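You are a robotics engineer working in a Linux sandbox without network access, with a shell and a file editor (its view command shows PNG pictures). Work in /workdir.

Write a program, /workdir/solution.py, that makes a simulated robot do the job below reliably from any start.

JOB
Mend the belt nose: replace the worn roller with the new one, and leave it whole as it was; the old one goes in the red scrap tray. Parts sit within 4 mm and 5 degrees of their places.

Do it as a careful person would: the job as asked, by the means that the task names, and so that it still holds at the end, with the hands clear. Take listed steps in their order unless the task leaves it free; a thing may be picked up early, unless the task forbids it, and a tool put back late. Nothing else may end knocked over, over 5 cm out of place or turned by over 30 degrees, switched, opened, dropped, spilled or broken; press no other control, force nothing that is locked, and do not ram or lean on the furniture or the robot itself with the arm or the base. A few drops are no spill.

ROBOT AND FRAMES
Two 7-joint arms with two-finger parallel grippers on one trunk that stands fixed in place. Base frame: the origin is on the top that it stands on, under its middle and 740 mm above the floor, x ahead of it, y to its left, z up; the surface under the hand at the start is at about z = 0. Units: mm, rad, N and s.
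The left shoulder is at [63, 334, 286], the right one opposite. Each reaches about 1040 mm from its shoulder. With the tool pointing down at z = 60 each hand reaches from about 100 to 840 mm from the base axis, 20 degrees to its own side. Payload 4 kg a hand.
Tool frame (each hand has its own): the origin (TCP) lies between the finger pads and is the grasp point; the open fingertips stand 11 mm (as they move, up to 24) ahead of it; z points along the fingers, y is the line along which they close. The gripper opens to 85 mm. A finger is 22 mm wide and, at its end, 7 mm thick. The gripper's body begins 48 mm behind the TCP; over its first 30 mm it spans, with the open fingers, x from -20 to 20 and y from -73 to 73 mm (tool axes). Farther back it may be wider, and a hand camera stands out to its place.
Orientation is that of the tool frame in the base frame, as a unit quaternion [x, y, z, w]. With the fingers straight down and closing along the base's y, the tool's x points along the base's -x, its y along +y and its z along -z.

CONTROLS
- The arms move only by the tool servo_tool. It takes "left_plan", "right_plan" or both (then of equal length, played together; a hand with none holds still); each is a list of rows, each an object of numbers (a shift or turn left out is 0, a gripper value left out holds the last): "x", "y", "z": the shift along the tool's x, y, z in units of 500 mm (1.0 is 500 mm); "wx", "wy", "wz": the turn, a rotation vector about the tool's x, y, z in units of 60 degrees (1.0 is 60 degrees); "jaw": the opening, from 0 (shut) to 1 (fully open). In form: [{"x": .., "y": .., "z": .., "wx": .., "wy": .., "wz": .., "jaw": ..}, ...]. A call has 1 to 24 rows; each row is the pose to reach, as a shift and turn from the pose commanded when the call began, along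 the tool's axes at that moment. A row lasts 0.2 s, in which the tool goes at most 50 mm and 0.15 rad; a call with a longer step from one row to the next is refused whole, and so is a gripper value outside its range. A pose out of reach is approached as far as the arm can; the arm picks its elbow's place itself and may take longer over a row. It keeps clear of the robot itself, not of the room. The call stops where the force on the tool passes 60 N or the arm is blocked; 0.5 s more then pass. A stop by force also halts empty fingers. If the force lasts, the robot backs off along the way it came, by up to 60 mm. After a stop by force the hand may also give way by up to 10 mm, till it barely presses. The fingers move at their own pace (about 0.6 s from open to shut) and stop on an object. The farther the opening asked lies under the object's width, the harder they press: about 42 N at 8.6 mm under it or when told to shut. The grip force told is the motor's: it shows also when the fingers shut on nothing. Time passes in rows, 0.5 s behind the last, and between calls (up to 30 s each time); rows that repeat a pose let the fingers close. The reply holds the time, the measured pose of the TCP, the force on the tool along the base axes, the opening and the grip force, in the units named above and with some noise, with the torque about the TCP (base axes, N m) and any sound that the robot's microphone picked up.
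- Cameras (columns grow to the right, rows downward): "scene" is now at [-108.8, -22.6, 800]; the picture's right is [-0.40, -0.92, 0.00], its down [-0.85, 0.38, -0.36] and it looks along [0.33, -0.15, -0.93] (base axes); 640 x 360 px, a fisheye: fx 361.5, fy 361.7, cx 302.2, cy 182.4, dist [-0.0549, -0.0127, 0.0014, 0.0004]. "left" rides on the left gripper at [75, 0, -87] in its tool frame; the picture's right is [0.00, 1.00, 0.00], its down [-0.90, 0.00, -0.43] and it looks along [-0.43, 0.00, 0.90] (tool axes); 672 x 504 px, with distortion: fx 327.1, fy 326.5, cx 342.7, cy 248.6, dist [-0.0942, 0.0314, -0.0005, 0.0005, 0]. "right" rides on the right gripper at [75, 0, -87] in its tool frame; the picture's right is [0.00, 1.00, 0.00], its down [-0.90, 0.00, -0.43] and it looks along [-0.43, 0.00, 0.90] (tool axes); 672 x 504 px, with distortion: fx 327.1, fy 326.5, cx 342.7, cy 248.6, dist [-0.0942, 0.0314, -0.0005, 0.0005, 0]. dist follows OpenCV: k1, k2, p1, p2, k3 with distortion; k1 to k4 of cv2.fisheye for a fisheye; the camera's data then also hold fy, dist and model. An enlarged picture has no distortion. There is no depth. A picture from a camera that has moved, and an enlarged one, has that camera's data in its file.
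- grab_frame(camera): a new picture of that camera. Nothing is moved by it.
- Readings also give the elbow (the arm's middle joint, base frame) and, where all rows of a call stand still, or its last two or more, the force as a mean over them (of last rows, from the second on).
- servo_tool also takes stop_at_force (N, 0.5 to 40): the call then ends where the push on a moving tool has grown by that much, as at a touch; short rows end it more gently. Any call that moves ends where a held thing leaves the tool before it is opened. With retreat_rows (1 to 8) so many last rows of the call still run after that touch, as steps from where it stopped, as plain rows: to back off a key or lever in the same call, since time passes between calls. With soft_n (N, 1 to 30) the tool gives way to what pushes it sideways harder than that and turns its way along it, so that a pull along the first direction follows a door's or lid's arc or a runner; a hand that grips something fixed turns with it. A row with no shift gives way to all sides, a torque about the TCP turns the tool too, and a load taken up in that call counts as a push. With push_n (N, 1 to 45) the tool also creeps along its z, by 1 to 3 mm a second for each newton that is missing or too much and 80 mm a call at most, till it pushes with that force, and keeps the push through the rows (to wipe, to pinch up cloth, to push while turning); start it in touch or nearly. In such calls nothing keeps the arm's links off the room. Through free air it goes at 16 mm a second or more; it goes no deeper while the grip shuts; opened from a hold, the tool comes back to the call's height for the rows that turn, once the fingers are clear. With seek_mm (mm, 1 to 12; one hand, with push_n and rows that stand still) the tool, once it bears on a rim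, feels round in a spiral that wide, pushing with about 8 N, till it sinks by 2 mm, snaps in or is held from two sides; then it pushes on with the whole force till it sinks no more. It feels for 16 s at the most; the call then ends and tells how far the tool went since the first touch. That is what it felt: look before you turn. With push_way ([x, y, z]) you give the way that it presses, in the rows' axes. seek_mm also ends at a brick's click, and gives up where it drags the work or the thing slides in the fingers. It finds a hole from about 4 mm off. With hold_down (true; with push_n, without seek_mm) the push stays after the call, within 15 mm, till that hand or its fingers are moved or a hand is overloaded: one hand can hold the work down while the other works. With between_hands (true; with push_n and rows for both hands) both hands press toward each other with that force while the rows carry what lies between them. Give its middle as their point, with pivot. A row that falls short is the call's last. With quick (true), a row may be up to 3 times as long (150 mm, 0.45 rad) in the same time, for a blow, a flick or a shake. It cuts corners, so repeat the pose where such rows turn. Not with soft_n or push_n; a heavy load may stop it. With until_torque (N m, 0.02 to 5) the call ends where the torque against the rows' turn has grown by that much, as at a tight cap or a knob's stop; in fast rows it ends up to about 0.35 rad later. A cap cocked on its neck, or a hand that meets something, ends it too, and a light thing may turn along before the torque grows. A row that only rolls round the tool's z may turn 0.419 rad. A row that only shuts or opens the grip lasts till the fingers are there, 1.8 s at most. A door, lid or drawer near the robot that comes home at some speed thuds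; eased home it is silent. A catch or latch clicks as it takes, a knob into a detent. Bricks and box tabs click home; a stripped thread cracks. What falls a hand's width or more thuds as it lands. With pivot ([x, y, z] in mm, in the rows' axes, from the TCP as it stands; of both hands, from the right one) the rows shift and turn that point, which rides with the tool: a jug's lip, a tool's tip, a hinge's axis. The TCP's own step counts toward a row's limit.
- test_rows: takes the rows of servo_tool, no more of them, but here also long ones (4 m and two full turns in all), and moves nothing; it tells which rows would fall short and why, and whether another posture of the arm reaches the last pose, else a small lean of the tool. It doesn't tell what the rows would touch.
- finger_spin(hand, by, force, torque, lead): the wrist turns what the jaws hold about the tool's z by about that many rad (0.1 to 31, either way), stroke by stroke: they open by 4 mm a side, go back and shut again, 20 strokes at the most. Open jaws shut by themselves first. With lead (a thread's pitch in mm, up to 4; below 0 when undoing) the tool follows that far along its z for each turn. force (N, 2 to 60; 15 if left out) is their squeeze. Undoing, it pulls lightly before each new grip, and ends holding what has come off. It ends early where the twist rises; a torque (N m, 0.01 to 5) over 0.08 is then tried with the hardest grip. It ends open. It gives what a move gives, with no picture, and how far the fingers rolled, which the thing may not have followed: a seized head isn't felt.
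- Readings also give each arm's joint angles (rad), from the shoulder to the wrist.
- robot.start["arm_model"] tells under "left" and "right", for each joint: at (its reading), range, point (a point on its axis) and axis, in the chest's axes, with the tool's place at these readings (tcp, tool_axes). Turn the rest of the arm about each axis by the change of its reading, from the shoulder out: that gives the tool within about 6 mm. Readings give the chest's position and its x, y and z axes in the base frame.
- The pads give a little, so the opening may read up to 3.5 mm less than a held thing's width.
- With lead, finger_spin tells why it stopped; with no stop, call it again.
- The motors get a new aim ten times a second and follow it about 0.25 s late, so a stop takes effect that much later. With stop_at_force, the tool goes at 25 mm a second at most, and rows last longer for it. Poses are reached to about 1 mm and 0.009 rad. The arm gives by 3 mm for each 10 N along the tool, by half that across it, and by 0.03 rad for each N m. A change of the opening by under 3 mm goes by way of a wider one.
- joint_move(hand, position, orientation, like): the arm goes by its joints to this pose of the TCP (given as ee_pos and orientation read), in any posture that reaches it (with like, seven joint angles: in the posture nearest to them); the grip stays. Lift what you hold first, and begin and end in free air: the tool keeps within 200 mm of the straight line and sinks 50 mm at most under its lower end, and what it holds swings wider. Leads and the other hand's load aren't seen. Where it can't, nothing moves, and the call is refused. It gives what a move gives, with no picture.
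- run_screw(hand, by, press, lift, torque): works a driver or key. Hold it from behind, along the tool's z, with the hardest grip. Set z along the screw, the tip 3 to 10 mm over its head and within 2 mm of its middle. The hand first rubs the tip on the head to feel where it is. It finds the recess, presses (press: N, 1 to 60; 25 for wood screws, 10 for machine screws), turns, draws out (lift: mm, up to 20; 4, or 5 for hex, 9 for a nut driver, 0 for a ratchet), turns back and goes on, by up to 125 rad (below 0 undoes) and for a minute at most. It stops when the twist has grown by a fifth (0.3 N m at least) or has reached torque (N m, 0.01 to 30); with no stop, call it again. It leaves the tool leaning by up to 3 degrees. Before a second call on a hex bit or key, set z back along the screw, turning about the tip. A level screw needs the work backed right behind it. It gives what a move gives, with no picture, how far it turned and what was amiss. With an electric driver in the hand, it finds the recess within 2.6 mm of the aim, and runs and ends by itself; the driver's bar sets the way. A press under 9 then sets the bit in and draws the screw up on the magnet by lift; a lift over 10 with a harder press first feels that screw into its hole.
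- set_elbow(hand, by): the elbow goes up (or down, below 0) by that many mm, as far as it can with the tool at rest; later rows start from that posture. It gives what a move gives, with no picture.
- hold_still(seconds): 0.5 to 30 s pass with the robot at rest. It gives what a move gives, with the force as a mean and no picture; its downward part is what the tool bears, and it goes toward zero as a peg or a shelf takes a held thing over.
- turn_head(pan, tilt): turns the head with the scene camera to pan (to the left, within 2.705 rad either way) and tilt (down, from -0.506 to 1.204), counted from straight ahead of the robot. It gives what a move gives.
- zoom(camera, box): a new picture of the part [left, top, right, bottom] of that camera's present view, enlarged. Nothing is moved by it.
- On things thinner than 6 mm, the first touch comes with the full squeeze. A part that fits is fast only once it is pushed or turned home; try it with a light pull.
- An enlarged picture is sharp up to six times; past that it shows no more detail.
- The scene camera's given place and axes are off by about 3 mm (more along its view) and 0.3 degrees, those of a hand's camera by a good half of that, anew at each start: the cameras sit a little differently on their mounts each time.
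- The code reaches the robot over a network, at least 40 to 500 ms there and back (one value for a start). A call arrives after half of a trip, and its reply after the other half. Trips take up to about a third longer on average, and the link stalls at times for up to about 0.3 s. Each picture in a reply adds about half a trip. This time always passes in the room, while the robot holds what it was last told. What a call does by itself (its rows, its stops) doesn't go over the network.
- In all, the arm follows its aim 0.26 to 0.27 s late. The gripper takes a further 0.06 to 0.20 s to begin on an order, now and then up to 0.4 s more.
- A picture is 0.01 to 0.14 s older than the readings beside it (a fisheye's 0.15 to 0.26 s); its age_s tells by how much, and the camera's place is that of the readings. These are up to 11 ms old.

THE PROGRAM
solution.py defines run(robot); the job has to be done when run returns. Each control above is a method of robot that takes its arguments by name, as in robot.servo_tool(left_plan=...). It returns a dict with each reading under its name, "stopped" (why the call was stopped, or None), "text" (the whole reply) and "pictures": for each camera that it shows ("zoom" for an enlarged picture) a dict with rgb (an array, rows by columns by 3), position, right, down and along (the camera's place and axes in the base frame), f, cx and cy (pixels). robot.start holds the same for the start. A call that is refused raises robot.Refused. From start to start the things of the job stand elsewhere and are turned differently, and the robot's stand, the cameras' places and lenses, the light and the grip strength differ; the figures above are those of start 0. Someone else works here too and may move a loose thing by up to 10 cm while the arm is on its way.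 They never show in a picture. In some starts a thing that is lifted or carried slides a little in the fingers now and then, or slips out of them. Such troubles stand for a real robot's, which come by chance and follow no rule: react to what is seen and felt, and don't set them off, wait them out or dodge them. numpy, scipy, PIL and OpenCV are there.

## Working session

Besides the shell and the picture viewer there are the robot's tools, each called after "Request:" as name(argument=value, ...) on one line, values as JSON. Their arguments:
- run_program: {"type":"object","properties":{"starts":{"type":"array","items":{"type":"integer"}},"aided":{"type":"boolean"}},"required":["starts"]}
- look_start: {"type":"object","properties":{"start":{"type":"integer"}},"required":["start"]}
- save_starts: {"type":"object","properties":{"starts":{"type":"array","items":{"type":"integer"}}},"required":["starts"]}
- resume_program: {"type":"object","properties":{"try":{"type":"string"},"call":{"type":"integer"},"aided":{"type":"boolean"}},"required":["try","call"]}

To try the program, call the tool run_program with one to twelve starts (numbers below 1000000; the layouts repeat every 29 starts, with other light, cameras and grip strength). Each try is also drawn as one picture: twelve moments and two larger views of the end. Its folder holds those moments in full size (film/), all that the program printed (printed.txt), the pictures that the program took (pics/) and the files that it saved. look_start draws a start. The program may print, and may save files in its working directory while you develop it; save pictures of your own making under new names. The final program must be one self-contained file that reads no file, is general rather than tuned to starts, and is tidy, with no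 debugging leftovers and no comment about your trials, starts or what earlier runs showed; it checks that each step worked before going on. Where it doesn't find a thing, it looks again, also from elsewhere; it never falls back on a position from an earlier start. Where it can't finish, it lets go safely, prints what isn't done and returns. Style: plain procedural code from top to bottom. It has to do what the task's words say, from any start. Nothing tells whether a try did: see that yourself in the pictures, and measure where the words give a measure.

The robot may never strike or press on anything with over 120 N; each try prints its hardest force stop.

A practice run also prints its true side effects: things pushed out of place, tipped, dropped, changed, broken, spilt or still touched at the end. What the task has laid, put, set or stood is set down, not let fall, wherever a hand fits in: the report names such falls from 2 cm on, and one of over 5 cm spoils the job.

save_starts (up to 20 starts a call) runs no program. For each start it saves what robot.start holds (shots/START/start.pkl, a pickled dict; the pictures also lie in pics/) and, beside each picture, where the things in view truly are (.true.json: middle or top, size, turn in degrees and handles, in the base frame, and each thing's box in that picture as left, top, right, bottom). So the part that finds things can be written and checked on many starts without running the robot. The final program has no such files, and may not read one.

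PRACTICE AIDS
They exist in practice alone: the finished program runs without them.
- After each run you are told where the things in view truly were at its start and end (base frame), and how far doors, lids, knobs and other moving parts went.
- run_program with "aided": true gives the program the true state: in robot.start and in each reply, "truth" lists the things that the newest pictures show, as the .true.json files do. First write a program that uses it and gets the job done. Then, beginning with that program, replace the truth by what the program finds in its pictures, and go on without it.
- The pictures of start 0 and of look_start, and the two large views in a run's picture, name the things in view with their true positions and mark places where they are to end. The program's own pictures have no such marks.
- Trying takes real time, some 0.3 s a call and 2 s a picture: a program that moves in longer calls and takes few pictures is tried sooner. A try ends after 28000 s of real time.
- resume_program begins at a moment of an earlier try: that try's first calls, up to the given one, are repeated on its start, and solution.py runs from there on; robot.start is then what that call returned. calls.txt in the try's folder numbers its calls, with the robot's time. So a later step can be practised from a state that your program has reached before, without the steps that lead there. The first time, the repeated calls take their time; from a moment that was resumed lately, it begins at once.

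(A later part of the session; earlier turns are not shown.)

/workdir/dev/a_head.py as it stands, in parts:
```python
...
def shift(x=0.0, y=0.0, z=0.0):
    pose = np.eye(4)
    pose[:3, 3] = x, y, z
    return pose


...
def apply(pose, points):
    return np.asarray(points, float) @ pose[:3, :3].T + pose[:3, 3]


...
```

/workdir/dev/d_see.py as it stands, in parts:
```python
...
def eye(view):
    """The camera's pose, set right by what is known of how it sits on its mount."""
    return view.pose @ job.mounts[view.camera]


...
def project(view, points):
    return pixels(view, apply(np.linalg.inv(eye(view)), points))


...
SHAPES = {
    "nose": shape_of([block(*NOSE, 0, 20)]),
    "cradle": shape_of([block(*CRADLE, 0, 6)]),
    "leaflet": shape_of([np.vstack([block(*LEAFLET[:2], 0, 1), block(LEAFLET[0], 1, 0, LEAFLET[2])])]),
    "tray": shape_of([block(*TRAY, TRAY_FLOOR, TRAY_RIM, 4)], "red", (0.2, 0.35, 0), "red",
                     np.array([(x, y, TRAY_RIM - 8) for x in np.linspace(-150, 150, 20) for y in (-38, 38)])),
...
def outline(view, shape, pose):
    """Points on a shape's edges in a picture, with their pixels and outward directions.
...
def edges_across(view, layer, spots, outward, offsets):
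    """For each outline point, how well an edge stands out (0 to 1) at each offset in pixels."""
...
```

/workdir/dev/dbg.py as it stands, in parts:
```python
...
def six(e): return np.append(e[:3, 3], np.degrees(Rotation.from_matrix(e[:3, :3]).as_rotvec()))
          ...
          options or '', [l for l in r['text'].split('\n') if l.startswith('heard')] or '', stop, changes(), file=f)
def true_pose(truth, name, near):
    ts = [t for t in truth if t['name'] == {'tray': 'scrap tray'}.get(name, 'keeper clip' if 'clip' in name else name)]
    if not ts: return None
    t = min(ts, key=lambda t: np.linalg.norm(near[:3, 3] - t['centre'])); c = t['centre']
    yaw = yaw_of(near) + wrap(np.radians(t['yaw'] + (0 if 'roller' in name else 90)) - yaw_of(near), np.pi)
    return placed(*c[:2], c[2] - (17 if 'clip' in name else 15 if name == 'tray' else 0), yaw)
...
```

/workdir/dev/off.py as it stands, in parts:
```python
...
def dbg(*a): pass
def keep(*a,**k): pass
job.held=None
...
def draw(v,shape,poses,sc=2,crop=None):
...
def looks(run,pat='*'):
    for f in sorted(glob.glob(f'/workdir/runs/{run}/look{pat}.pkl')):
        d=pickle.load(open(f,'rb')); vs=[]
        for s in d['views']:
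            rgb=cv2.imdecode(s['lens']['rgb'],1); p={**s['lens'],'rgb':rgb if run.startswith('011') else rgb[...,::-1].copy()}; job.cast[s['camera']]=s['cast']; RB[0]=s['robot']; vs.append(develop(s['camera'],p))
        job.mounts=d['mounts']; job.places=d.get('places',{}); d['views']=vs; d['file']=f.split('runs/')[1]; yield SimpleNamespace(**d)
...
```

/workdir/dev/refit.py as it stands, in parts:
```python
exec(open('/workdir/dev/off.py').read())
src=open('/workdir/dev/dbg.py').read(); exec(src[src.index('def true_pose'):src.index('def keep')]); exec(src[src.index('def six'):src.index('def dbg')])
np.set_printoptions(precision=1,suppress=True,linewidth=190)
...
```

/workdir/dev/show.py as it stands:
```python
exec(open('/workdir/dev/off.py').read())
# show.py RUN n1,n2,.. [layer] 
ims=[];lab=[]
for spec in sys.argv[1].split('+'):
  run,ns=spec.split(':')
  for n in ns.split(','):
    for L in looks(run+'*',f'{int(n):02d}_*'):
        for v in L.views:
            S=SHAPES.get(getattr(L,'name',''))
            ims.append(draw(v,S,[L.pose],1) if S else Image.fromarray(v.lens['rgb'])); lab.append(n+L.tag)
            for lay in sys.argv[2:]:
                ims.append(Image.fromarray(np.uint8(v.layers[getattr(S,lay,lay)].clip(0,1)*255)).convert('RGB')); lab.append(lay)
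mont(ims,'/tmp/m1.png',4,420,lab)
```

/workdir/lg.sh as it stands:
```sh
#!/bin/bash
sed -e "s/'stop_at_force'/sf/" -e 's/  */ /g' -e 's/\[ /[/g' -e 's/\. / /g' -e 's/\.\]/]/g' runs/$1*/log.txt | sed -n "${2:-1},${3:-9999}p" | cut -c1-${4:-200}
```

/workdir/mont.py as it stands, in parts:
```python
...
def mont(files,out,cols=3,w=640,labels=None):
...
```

View /tmp/m1.png

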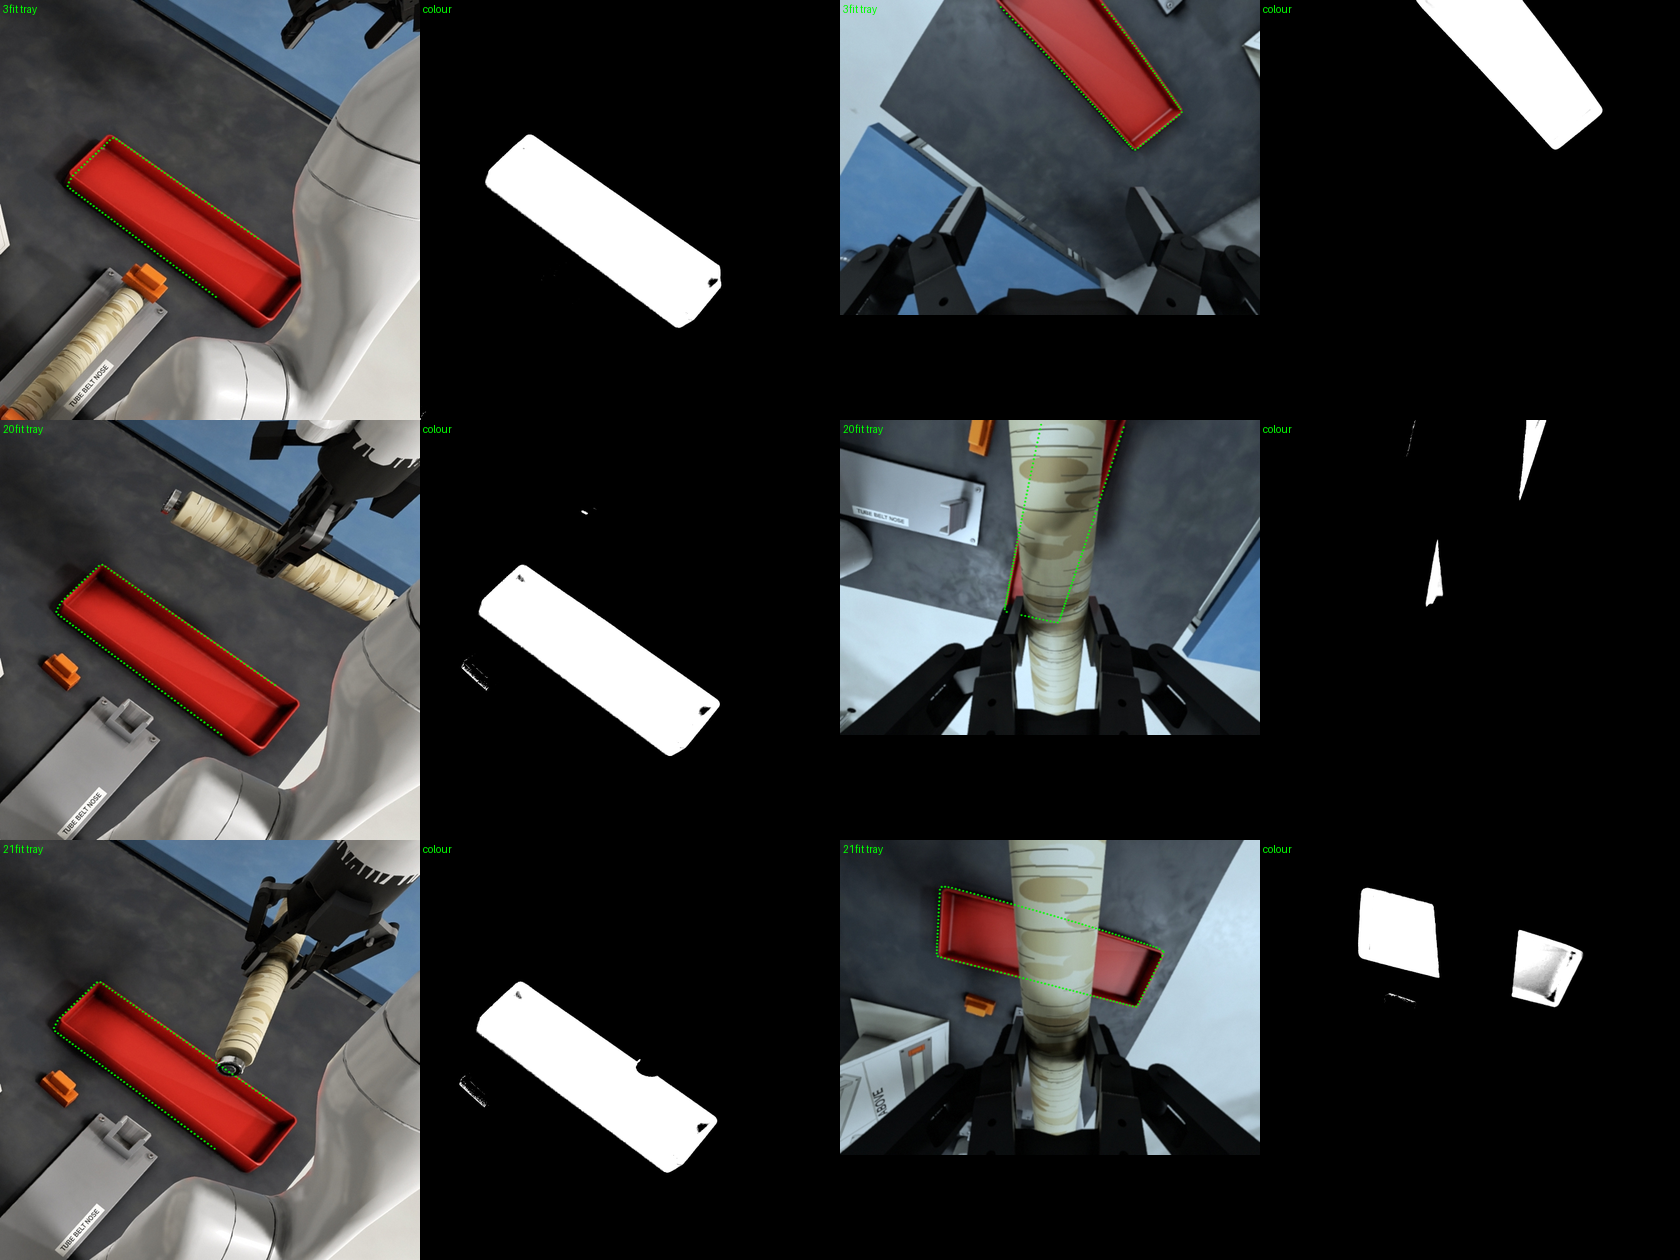

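Request:
run_program(starts=[90,87,98], aided=true)

```text
start 90: the program ran to its end; ended at 260 s after 133 calls; force stops 0; side effects: none; picture: runs/014_start90/film.png
truly, at the start (base frame, mm): new roller middle [9.0, -188.0, 18.0], turned 43.0 degrees; keeper clip middle [94.0, -214.0, 71.0], turned -45.0 degrees; keeper clip middle [281.0, -401.0, 71.0], turned -45.0 degrees; worn roller middle [187.0, -308.0, 40.0], turned -45.0 degrees; red scrap tray top [392.0, -491.0, 4.0], turned -45.0 degrees; scrap tray middle [392.0, -491.0, 15.0], turned -45.0 degrees; leaflet middle [286.0, -38.0, 133.0], turned -44.0 degrees
truly, at the end (base frame, mm): new roller middle [188.0, -308.0, 40.0], turned -45.0 degrees; keeper clip middle [94.0, -214.0, 71.0], turned -45.0 degrees; keeper clip middle [281.0, -401.0, 71.0], turned -45.0 degrees; worn roller middle [391.0, -484.0, 22.0], turned -135.0 degrees; red scrap tray top [392.0, -491.0, 4.0], turned -45.0 degrees; scrap tray middle [392.0, -491.0, 15.0], turned -45.0 degrees; leaflet middle [286.0, -38.0, 133.0], turned -44.0 degrees
The belt nose is mended and the worn roller is in the scrap tray.

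start 87: the program ran to its end; ended at 278 s after 158 calls; force stops 0; side effects: none; picture: runs/014_start87/film.png
truly, at the start (base frame, mm): new roller middle [50.0, -178.0, 18.0], turned -124.0 degrees; keeper clip middle [94.0, -214.0, 71.0], turned -45.0 degrees; keeper clip middle [281.0, -401.0, 71.0], turned -45.0 degrees; worn roller middle [187.0, -308.0, 40.0], turned -45.0 degrees; red scrap tray top [393.0, -491.0, 4.0], turned -45.0 degrees; scrap tray middle [393.0, -491.0, 15.0], turned -45.0 degrees; leaflet middle [318.0, -26.0, 133.0], turned -34.0 degrees
truly, at the end (base frame, mm): new roller middle [177.0, -300.0, 50.0], turned 134.0 degrees; keeper clip middle [183.0, -144.0, 17.0], turned -110.0 degrees; keeper clip middle [369.0, -331.0, 17.0], turned -30.0 degrees; worn roller middle [392.0, -487.0, 22.0], turned -135.0 degrees; red scrap tray top [393.0, -491.0, 4.0], turned -45.0 degrees; scrap tray middle [393.0, -491.0, 15.0], turned -45.0 degrees; leaflet middle [318.0, -26.0, 133.0], turned -34.0 degrees
Stopped: the new roller can't be put in its place. Not done: fit the new roller; put the clips back on.

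start 98: the program ran to its end; ended at 387 s after 204 calls; force stops 0; side effects: none; picture: runs/014_start98/film.png
truly, at the start (base frame, mm): new roller middle [385.0, 477.0, 30.0], turned -45.0 degrees; keeper clip middle [281.0, 401.0, 71.0], turned -135.0 degrees; keeper clip middle [94.0, 214.0, 71.0], turned -135.0 degrees; worn roller middle [187.0, 308.0, 40.0], turned -135.0 degrees; red scrap tray top [253.0, 225.0, 4.0], turned 133.0 degrees; leaflet middle [492.0, 141.0, 133.0], turned -123.0 degrees; scrap tray middle [253.0, 225.0, 15.0], turned 133.0 degrees
truly, at the end (base frame, mm): new roller middle [189.0, 308.0, 40.0], turned -135.0 degrees; keeper clip middle [281.0, 401.0, 71.0], turned -135.0 degrees; keeper clip middle [94.0, 214.0, 71.0], turned -135.0 degrees; worn roller middle [246.0, 218.0, 22.0], turned -137.0 degrees; red scrap tray top [253.0, 225.0, 4.0], turned 133.0 degrees; leaflet middle [492.0, 141.0, 133.0], turned -123.0 degrees; scrap tray middle [253.0, 225.0, 15.0], turned 133.0 degrees
The belt nose is mended and the worn roller is in the scrap tray.
```

```bash
cd /workdir; ./lg.sh 014_start87 1 999 180 | grep -v "# route" | awk '/grip new roller/{p=1} p' | head -60
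```

```text
 # grip new roller hold [3.8 0 10.3] -20.0 like 4 4 0.31 0.31 1.82
t=130.0 [144.6 -160.8 76.4] e=0.5/0.005 F [0 -0.7 0.1] w 54.3 0.2 
t=132.8 [46.4 -155 76.1] e=1.5/0.006 F [0.2 0.2 0.7] w 54.3 0.1 
 # 20 fit new roller sr d [-0.7 0.2 -1.8 -0 -0 0.7] sup [90 83 88] fill 0.99 ERR [-0.6 2.3 3.6 0.9] 
 # grip new roller hold [3.8 0 10.3] -20.0 like 4 4 0.35 0.31 1.86
t=138.5 [45.5 -173.8 31.5] e=1.9/0.005 F [0 -0.6 -0.6] w 54.3 0.0 {sf: 5} 
t=139.7 [47.6 -172.4 33.2] e=1.6/0.004 F [-0.2 0.1 0 ] w 54.3 0.0 
t=141.4 [47.8 -172.5 33.2] e=0.0/0.000 F [-0.3 0 -0.6] w 35.7 44.9 {'jaw': 0} 
t=143.2 [48.7 -173 52.1] e=1.5/0.003 F [-1 -0.6 -3.9] w 35.7 44.3 {sf: 25} [new in hand [0.6 0.1 16.3] tilt 1]
t=149.2 [187.9 -281.7 132.5] e=1.0/0.007 F [-0.7 0.7 -3.6] w 35.7 44.8 
t=151.2 [193 -308 104.3] e=1.1/0.008 F [-0.5 0.3 -3.6] w 35.7 44.8 
 # 21 fit new roller held sr d [-0.2 0.5 -7.2 0 2.8 -0.3] sup [98 93 94] fill 0.9 ERR [0.3 -0.2 -1.7 0.6] 
t=153.4 [192.5 -306.7 97 ] e=0.5/0.003 F [-0.1 0.4 -4 ] w 35.7 44.4 {sf: 6} 
t=157.4 [192.1 -306.7 55.7] e=5.6/0.005 F [0.7 -0.5 -3 ] w 35.7 44.7 {sf: 10} TOUCH 
 # lowered [-0.6 -0 -1.5 0.3 -0.1 -0 ] ['heard: pop', 'heard: pop']
t=159.5 [192.1 -306.7 55.8] e=0.0/0.000 F [0.2 -0.3 0.8] w 54.4 0.0 {'jaw': 54.0} [new [187 -307 40] 135.0 0]
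t=161.1 [209.4 -307.7 97.1] e=0.3/0.000 F [-0.4 -0.5 -0.7] w 54.4 0.0 
 # 22 fit new roller sr d [9.6 -0.3 -1.3 0 1.1 -0.1] sup [64 79 63] fill 0.92 ERR [10.5 -0.4 -1.3 -0.2] 
 # grip new roller hold [1.2 0 2.7] -24.0 like 8 6 0.11 0.21 0.87
t=165.1 [212.4 -324 82.2] e=1.0/0.004 F [0.6 0.2 -0.1] w 54.4 0.2 
 # 23 fit new roller sr d [-0.4 0 0.7 0 -0.1 0.2] sup [66 85 77] fill 0.97 ERR [10.1 -0.3 -0.6 -0 ] 
 # grip new roller hold [1.2 0 2.7] -24.0 like 8 6 0.13 0.21 0.9
t=170.8 [196 -316.1 41.1] e=1.8/0.004 F [0.3 -0.2 0.5] w 54.4 0.0 {sf: 5} 
t=172.0 [196.3 -314.9 42.9] e=1.5/0.004 F [0 -0.4 -0.5] w 54.4 0.0 
t=173.7 [196.4 -315.2 43 ] e=0.0/0.000 F [0.7 0.1 0.6] w 35.7 44.7 {'jaw': 0} 
t=176.5 [194.4 -314.9 87.7] e=2.0/0.003 F [0.3 0.8 -3 ] w 35.7 45.0 {sf: 25} [new in hand [-9.9 0.7 7.7] tilt 1]
t=181.6 [188.9 -307.2 96.8] e=1.3/0.003 F [0 -0.3 -3.5] w 35.7 45.1 
 # 24 fit new roller held sr d [-0.6 0.3 -2.1 -0 -1.2 0 ] sup [59 87 83] fill 0.89 ERR [10.3 -0.2 -2 -0 ] 
t=183.9 [190.6 -309.2 85.6] e=1.6/0.007 F [0.1 -0.3 -3.5] w 35.7 44.4 {sf: 6} 
t=187.2 [188.6 -309 52.2] e=14.5/0.016 F [-1.5 -3.4 -2.1] w 35.7 45.1 {sf: 10} TOUCH [new in hand [-10 0 6.2] tilt 12]
 # lowered [-0.3 -2.3 7.2 0.1 0.4 0.9] ['heard: pop', 'heard: pop']
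t=189.6 [188.3 -308 81.4] e=1.3/0.022 F [0.6 -0.9 -3 ] w 35.7 44.9 
t=196.2 [188 -309.6 232.8] e=2.1/0.002 F [0.1 0 -4.4] w 35.7 45.1 
t=198.3 [188 -310.1 101.5] e=2.7/0.004 F [0.3 0.4 -3.7] w 35.7 44.7 
 # 25 fit new roller held sr d [-2.7 -0.3 0.8 -0 7.3 -0.5] sup [93 60 63] fill 0.9 ERR [7.5 0 -3.5 0.8] 
 # 26 fit new roller held sr d [0.2 0.2 -2.3 0 6.1 -0.8] sup [91 67 66] fill 0.9 ERR [10.4 0 -6.5 0.7] 
t=202.0 [191.5 -307.9 85.9] e=2.1/0.006 F [-0.5 0.2 -3.8] w 35.7 44.9 {sf: 6} [new in hand [-10.9 0.6 6.1] tilt 7]
t=205.6 [191.2 -310.2 52.3] e=12.2/0.010 F [0.3 -0.4 -1.9] w 35.7 44.8 {sf: 10} TOUCH [new in hand [-11.1 0.2 5.5] tilt 13]
 # lowered [1.3 -1 5.4 0 0 0.4] ['heard: pop', 'heard: pop']
t=207.8 [191.3 -309.7 52 ] e=0.0/0.000 F [-0.2 0 -0.5] w 53.4 0.0 {'jaw': 54.0} [new [182 -302 51] 134.0 13]
t=209.4 [208.8 -313.3 93.3] e=0.9/0.000 F [-0.3 -0.1 0.4] w 53.4 0.0 
 # 27 fit new roller sr d [3.7 -0.1 17 0 1.5 -1.2] sup [77 81 67] fill 0.94 ERR [11.7 0 6 -0.3] 
 # grip new roller hold [1.2 0 2.7] -24.0 like 8 6 0.16 0.21 0.93
t=213.8 [208.6 -321.1 99.1] e=0.8/0.002 F [-0.6 -0.4 -0.3] w 53.4 0.0 
 # 28 fit new roller sr d [-2.3 -0.1 -3.5 -0 3 -0.1] sup [81 76 57] fill 0.97 ERR [9.3 -0 2.6 -0.4] 
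 # grip new roller hold [1.2 0 2.7] -24.0 like 8 6 0.08 0.21 0.84
t=220.0 [189.8 -309.3 55.8] e=0.4/0.004 F [1.3 -0.1 0.2] w 53.4 0.2 {sf: 5} 
t=221.2 [189.9 -309.3 55.8] e=0.5/0.006 F [0.6 -0.9 -0.6] w 53.4 0.0 
t=222.9 [189.8 -309.5 55.8] e=0.0/0.000 F [0.1 -0.9 0.5] w 35.6 44.6 {'jaw': 0} 
t=225.7 [189.6 -309.7 102 ] e=1.2/0.005 F [0.5 -0.4 -2.6] w 35.8 43.8 {sf: 25} [new in hand [-6.5 0.1 9.3] tilt 13]
t=229.0 [187.6 -309.5 96.4] e=2.2/0.005 F [0.1 0 -4.1] w 35.8 44.0 [new in hand [-6.5 -0.5 9.9] tilt 8]
 # 29 fit new roller held sr d [-4.4 -0.4 -3.8 -0 4.2 -0.2] sup [88 59 58] fill 0.91 ERR [4.3 -0.9 0.1 0.2] 
 # 30 fit new roller held sr d [-8.7 0.1 -5.3 0 7.9 0.7] sup [75 92 89] fill 0.91 ERR [0.1 -0.7 -1.5 0.7] 
t=232.8 [196.3 -310.8 90.7] e=2.7/0.007 F [-0.5 -0.6 -2.7] w 35.8 43.7 {sf: 6} [new in hand [-6.8 -0.4 10 ] tilt 0]
t=236.9 [195 -312.3 47.3] e=5.1/0.003 F [-1.1 -0.9 -4.4] w 35.8 44.1 {sf: 10} TOUCH 
 # lowered [-0.7 0.8 -1.7 -0.1 0.1 0.2] ['heard: pop', 'heard: pop']
t=239.0 [196 -311.6 47.5] e=0.0/0.000 F [-0.6 -0.7 -0.4] w 53.9 0.1 {'jaw': 54.0} 
t=240.5 [210 -313.5 91.1] e=1.9/0.000 F [0.7 -0.3 -0.5] w 53.9 0.1 
 # 31 fit new roller sr d [9.2 0.7 -1.1 -0 1.1 -0.1] sup [64 82 72] fill 0.94 ERR [10.9 -0.1 -1.1 -0.1] 
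 # grip new roller hold [1.2 0 2.7] -24.0 like 8 6 0.1 0.21 0.87
```

```bash
cd /workdir && ./lg.sh 014_start98 1 999 150 | grep -E "fit|spot|lowered|LOST" | cut -c1-130 | tail -n +4
```

```text
 # spot leaflet scene [500.8 145 ] 60.0 0.98
 # spot tray scene [254.9 225.4] 44.0 1.17
 # 3 fit tray sl d [0.6 -2.8 0 0 0 -0.8] sup [47 45 40] fill 0.98 ERR [2.3 -3.8 0 0.2] 
 # spot new roller scene [398 487.2] 136.0 0.51
 # 4 fit new roller sl d [-1.7 1.9 -3.8 0 -0.5 -0.7] sup [60 59 68] fill 0.97 ERR [-3.7 -14.5 -9.8 0.3] 
 # spot new roller left [-1.8 193.4] 36.0 0.25
 # spot new roller scene [406.5 484.5] 136.0 0.38
 # spot new roller left [382.1 496.1] 136.0 0.3
 # spot new roller scene [-146.8 -226.7] 136.0 0.3
 # spot new roller left [399.7 484.8] 136.0 0.3
 # spot new roller scene [-146.8 -226.7] 136.0 0.3
 # spot new roller left [383 536.4] 92.0 0.34
 # spot new roller scene [408.5 472.5] 140.0 0.52
 # 5 fit new roller sl d [14.7 -7.1 -5.9 -0 -2.2 -4.7] sup [62 71 72] fill 0.84 ERR [-4.5 -19.2 -11.9 0.3] 
 # spot cradle scene [387.8 478.6] 136.0 0.19
 # 6 fit near clip l d [1.2 -0.1 1.6 0 0 0.2] sup [77 84 95] fill 1.0 ERR [-0.2 -3.4 1.6 0.2] 
 # 7 fit far clip l d [-1.7 6.2 -0.5 0 0 0.1] sup [88 90 95] fill 1.0 ERR [-1.1 2.4 -0.5 0.2] 
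 # 8 fit far clip l d [-0.3 -0.2 -0.7 0 0 -0 ] sup [59 84 85] fill 1.0 ERR [-0.6 -0.8 -0.7 0.1] 
 # 9 fit far clip l d [0.4 0.5 0.9 0 0 0.1] sup [88 86 94] fill 1.0 ERR [-0.4 -0.1 0.9 -0 ] 
 # 10 fit far clip sl d [-0.3 0.2 0 0 0 -0.1] sup [87 99 93] fill 1.0 ERR [-0.7 -0.4 0 -0 ] 
 # 11 fit far clip held sl d [-0.2 -0.6 -0.9 0.1 -0.8 -0 ] sup [90 84 89] fill 1.0 ERR [-1.2 -0.7 -0.7 -0.2] 
 # lowered [0.1 0.7 -0.1 0.1 0 -0.1] ['heard: pop']
 # 12 fit far clip sl d [0.1 0.7 0.3 0 0 -0.1] sup [89 99 93] fill 1.0 ERR [-1.3 -0.7 0.3 -0.1] 
 # 13 fit near clip sl d [0.5 -0.3 -0.4 0 0 -0.1] sup [80 90 86] fill 1.0 ERR [-0.1 -0.9 -0.4 -0 ] 
 # 14 fit near clip held sl d [-0.9 -0.3 -0.8 0.1 1.4 0.2] sup [71 80 76] fill 0.84 ERR [-0.5 -0.4 -0.5 0.2] 
 # lowered [-0.1 0 -0 -0 -0 -0.1] ['heard: pop', 'heard: pop']
 # 15 fit near clip sl d [-0.3 -0.3 0.3 0 0 -0.3] sup [75 97 85] fill 1.0 ERR [-0.9 -0.5 0.3 -0.3] 
 # 16 fit worn roller sl d [8.2 0.3 -0.3 -0 1 0.2] sup [41 96 87] fill 0.94 ERR [8.8 -0.9 -0.3 0.3] 
 # 17 fit worn roller held sl d [-0 -0.6 -1.4 0 -0.4 0.2] sup [45 87 87] fill 0.92 ERR [8.2 -0.7 -1.5 0.2] 
 # 18 fit tray sl d [-0.4 2.5 0 0 0 -0 ] sup [73 75 76] fill 0.93 ERR [-0.7 -0.5 0 0.2] 
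 # lowered [-0.6 0.1 -1.3 0.1 0.2 -0 ] ['heard: pop', 'heard: pop']
 # 19 fit worn roller sl d [-1.2 -0.8 -0.2 -0 0.9 -0 ] sup [46 93 86] fill 0.94 ERR [8 -1 -0.2 0.2] 
 # 20 fit tray sl d [0.1 -0.1 0 0 0 -0.1] sup [81 81 85] fill 0.97 ERR [-0.6 -0.6 0 0.1] 
 # 21 fit new roller sl d [-0.5 -0.3 -3.9 -0 2.3 -0.4] sup [64 59 62] fill 0.95 ERR [-3.8 -16.9 -15.8 -0 ] 
 # spot new roller left [389.1 468.9] 136.0 0.41
 # spot new roller scene [400.9 484.4] 136.0 0.5
 # 22 fit new roller sl d [4.1 0.5 -9.4 0 -0.5 -0.2] sup [76 66 75] fill 0.99 ERR [-1.7 -5.1 -3.4 0.8] 
 # 23 fit new roller sl d [0.7 3.8 3.7 0 0.7 -0.8] sup [73 70 73] fill 0.98 ERR [-1 -1.3 0.3 -0.1] 
 # 24 fit new roller held sl d [0.8 -0.5 -1.1 0 0.5 0.2] sup [80 93 89] fill 0.77 ERR [-0.1 0.1 -1.3 0.5] 
 # lowered [-0.7 0.2 -1.3 -0 0.4 -0.1] ['heard: pop', 'heard: pop']
 # 25 fit new roller sl d [10.2 -0.2 6 -0 -1.9 -0.3] sup [62 76 63] fill 0.93 ERR [10.1 -0.7 6 -0.3] 
 # 26 fit new roller sl d [0.2 0.1 2 0 -1 0.1] sup [58 75 57] fill 0.95 ERR [10.3 -0.6 8 -0.2] 
 # 27 fit new roller held sl d [-10.9 -0.5 -8.9 0 3.2 -0.4] sup [92 94 95] fill 0.76 ERR [-0.4 -0.2 -1.3 -0.3] 
 # lowered [-1.3 -0.2 -2 0 0.1 -0 ] ['heard: pop', 'heard: pop']
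 # 28 fit new roller sl d [8.7 -0.4 6.2 0 -2.2 0 ] sup [62 73 57] fill 0.95 ERR [10 -0.9 6.2 0.1] 
 # 29 fit new roller sl d [-0.1 0.1 1.9 0 -0.8 0.1] sup [61 76 59] fill 0.95 ERR [9.8 -0.8 8.1 0.2] 
 # 30 fit new roller held sl d [-10 -0.6 -8.7 -0 3.4 -0.2] sup [93 95 95] fill 0.78 ERR [0.4 -0.3 -2 -0.5] 
 # lowered [-0.1 -0.8 -1.9 -0 0.1 0.1] ['heard: pop', 'heard: pop']
 # 31 fit new roller sl d [9.2 -0.7 6 -0 -2.1 0 ] sup [62 71 55] fill 0.95 ERR [9.8 -0.5 6 0.1] 
 # 32 fit new roller sl d [0.2 0 1.8 -0 -0.9 0 ] sup [62 70 53] fill 0.94 ERR [9.9 -0.5 7.8 0.1] 
 # 33 fit new roller held sl d [-11.1 -0.6 -8.9 0 3.4 -0.3] sup [93 95 95] fill 0.77 ERR [-0.5 -0.2 -1.3 0.2] 
 # lowered [0.8 -0.7 -1.7 0.2 0.4 -0.2] ['heard: pop', 'heard: pop']
 # 34 fit new roller sl d [1.3 -0.6 1.3 -0 -1.4 0 ] sup [66 74 62] fill 0.95 ERR [0.4 -0.4 1.3 0.1] 
 # 35 fit near clip sl d [0 0.3 0.1 0 0 -0 ] sup [75 98 86] fill 0.73 ERR [-0.9 -0.2 0.3 -0.3] 
 # 36 fit near clip held sl d [-0 -0.5 -0.2 0 1.1 0.1] sup [66 81 70] fill 1.0 ERR [-0.9 -0.9 -0.9 0.1] 
 # lowered [0.7 -0.3 -0.5 0.1 0 -0.1] ['heard: snap']
 # 37 fit near clip sl d [0.5 -0.2 -0.4 0 0 0 ] sup [78 89 84] fill 0.96 ERR [-0.1 -0.8 -0.4 0.1] 
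 # 38 fit far clip sl d [0.1 0.2 0.2 0 0 0 ] sup [90 99 94] fill 1.0 ERR [-1.2 -0.5 0.5 -0.1] 
 # 39 fit far clip held sl d [-0.1 -0.7 -0.6 0.2 -0.1 -0.1] sup [88 84 87] fill 1.0 ERR [-1 -1 0 0.3] 
 # lowered [-0.6 0 -0.5 -0.2 0 -0.2] ['heard: snap']
 # 40 fit far clip sl d [-0.2 0.2 0.2 0 0 -0.1] sup [89 99 94] fill 1.0 ERR [-0.6 -0.4 0.2 -0.1] 
```

```bash
cd /workdir && python3 dev/show.py 014_start98:4,5,21,22,23,25+014_start87:20,22
```

```text
(no output)
```

View /tmp/m1.png

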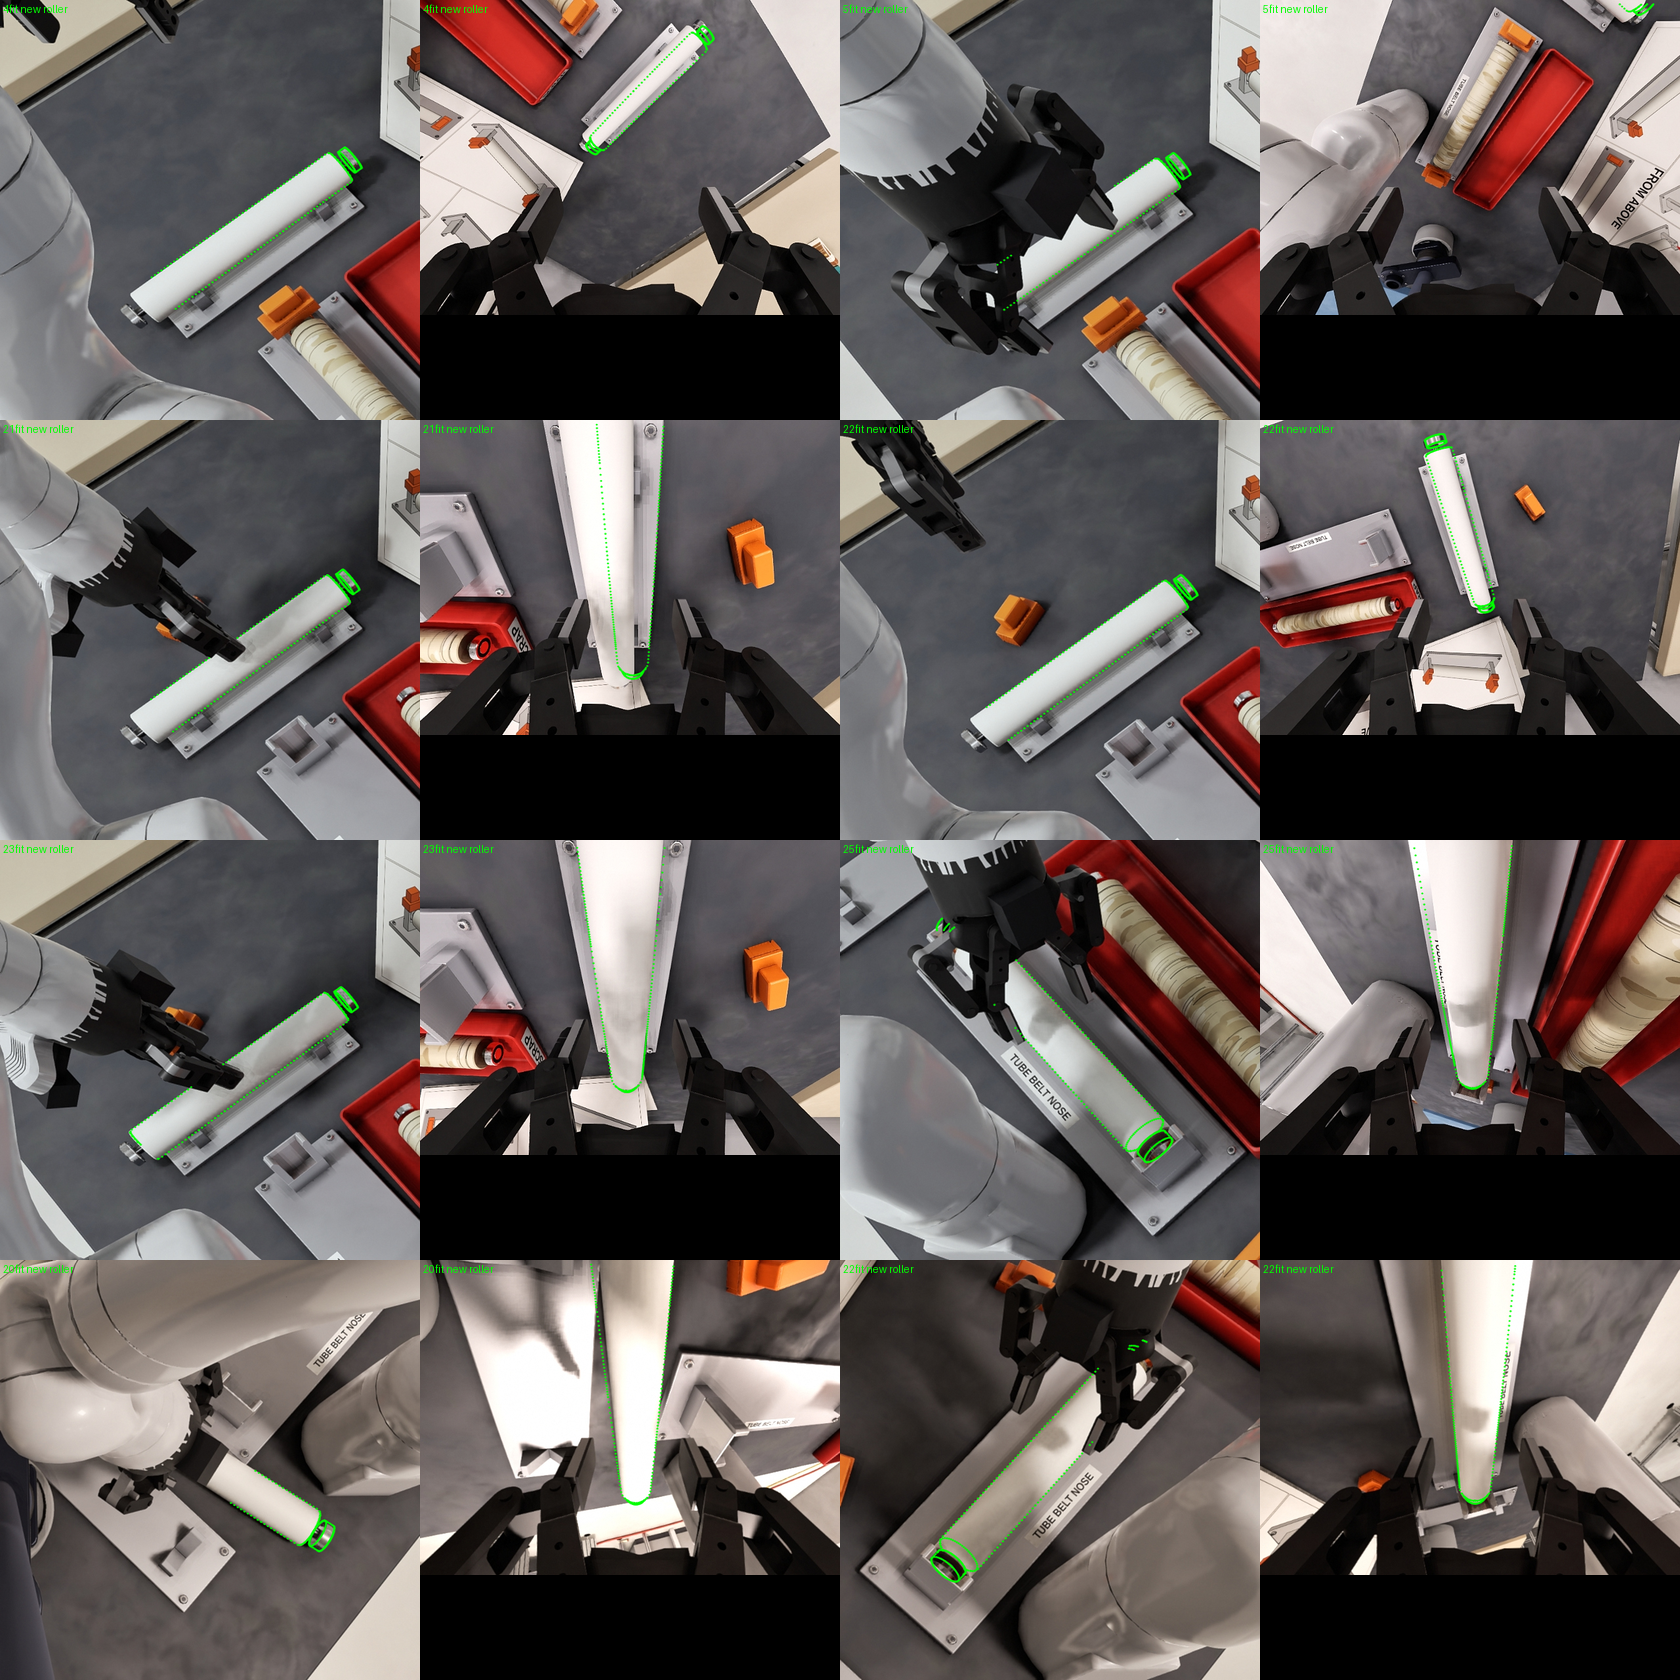

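```bash
cd /workdir && cat > /tmp/t2.py <<'E'
exec(open('/workdir/dev/off.py').read())
src=open('/workdir/dev/dbg.py').read(); exec(src[src.index('def true_pose'):src.index('def keep')]); exec(src[src.index('def six'):src.index('def dbg')])
S=SHAPES[NEW]; offs=np.arange(-20,20.1,.5)
for run,n in (('014_start87',24),('014_start87',22),('014_start98',25),('014_start87',21)):
    L=next(looks(run,f'{n}_*')); T=true_pose(L.truth,NEW,L.pose); e=six(np.linalg.inv(T)@L.pose); print(run,n,e)
    for v in L.views:
        out=[]
        for dx in range(-14,15,2):
            P=np.linalg.inv(eye(v))@L.pose@shift(dx-e[0]); pts,sp,o=outline(v,S,P)
            ed=maximum_filter1d(edges_across(v,'light',sp,o,offs),3,axis=1)[:,40]; end=np.abs(pts[:,0])>115
            out.append(f'{dx}:{ed[end].sum():.0f}/{end.sum()}')
        print('  ',v.camera,' '.join(out))
E
python3 /tmp/t2.py; python3 - <<'E'
exec(open('/workdir/dev/off.py').read())
ims=[]
for run,n in (('014_start87',24),('014_start87',21),('014_start98',24),('014_start98',25)):
    L=next(looks(run,f'{n}_*')); v=L.views[0]; ims.append(draw(v,SHAPES[NEW],[L.pose],1)); print(v.lens['rgb'].shape)
    c=min((project(v,apply(L.pose,[x,0,0])) for x in(-122,122)),key=lambda p:-p[1])
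    ims.append(Image.fromarray(v.lens['rgb']).crop((c[0]-70,c[1]-70,c[0]+70,c[1]+70)))
mont(ims,'/tmp/m1.png',4,420)
E
```

```text
014_start87 24 [ 10.3  -0.2  -2.  -11.9  -1.1  -0. ]
   scene -14:68/178 -12:60/177 -10:60/175 -8:87/175 -6:63/175 -4:67/175 -2:53/174 0:128/174 2:67/173 4:65/173 6:73/173 8:92/173 10:94/173 12:65/173 14:71/173
   right -14:22/98 -12:20/79 -10:14/62 -8:8/13 -6:7/12 -4:6/11 -2:8/13 0:7/12 2:6/12 4:9/13 6:8/12 8:10/13 10:10/13 12:8/12 14:8/12
014_start87 22 [10.5 -0.4 -1.3  0.   1.1 -0.2]
   scene -14:70/209 -12:73/201 -10:54/195 -8:62/192 -6:69/190 -4:59/190 -2:72/188 0:63/190 2:58/192 4:70/193 6:68/189 8:76/187 10:89/190 12:76/191 14:64/191
   right -14:34/80 -12:30/64 -10:27/64 -8:28/65 -6:31/65 -4:32/65 -2:29/65 0:28/65 2:34/66 4:42/68 6:45/68 8:49/68 10:45/69 12:39/71 14:32/73
014_start98 25 [10.1 -0.7  6.   0.  -1.9 -0.3]
   scene -14:57/190 -12:69/190 -10:63/189 -8:73/192 -6:81/192 -4:62/193 -2:65/191 0:96/191 2:60/196 4:76/195 6:74/197 8:93/197 10:99/200 12:79/204 14:67/208
   left -14:23/93 -12:22/76 -10:21/69 -8:23/45 -6:25/45 -4:24/46 -2:21/46 0:12/46 2:8/46 4:10/45 6:24/48 8:40/49 10:48/50 12:46/50 14:34/50
014_start87 21 [  0.3  -0.2  -1.7 -16.1   2.5   0.6]
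   scene -14:65/188 -12:69/189 -10:97/190 -8:108/192 -6:77/193 -4:77/194 -2:69/195 0:137/195 2:89/196 4:87/197 6:83/197 8:97/199 10:89/199 12:82/199 14:71/199
   right -14:7/25 -12:7/25 -10:8/25 -8:10/30 -6:15/33 -4:21/32 -2:28/35 0:28/36 2:26/37 4:20/37 6:14/38 8:14/40 10:16/41 12:14/42 14:12/42
(640, 640, 3)
(640, 640, 3)
(640, 640, 3)
(640, 640, 3)
```

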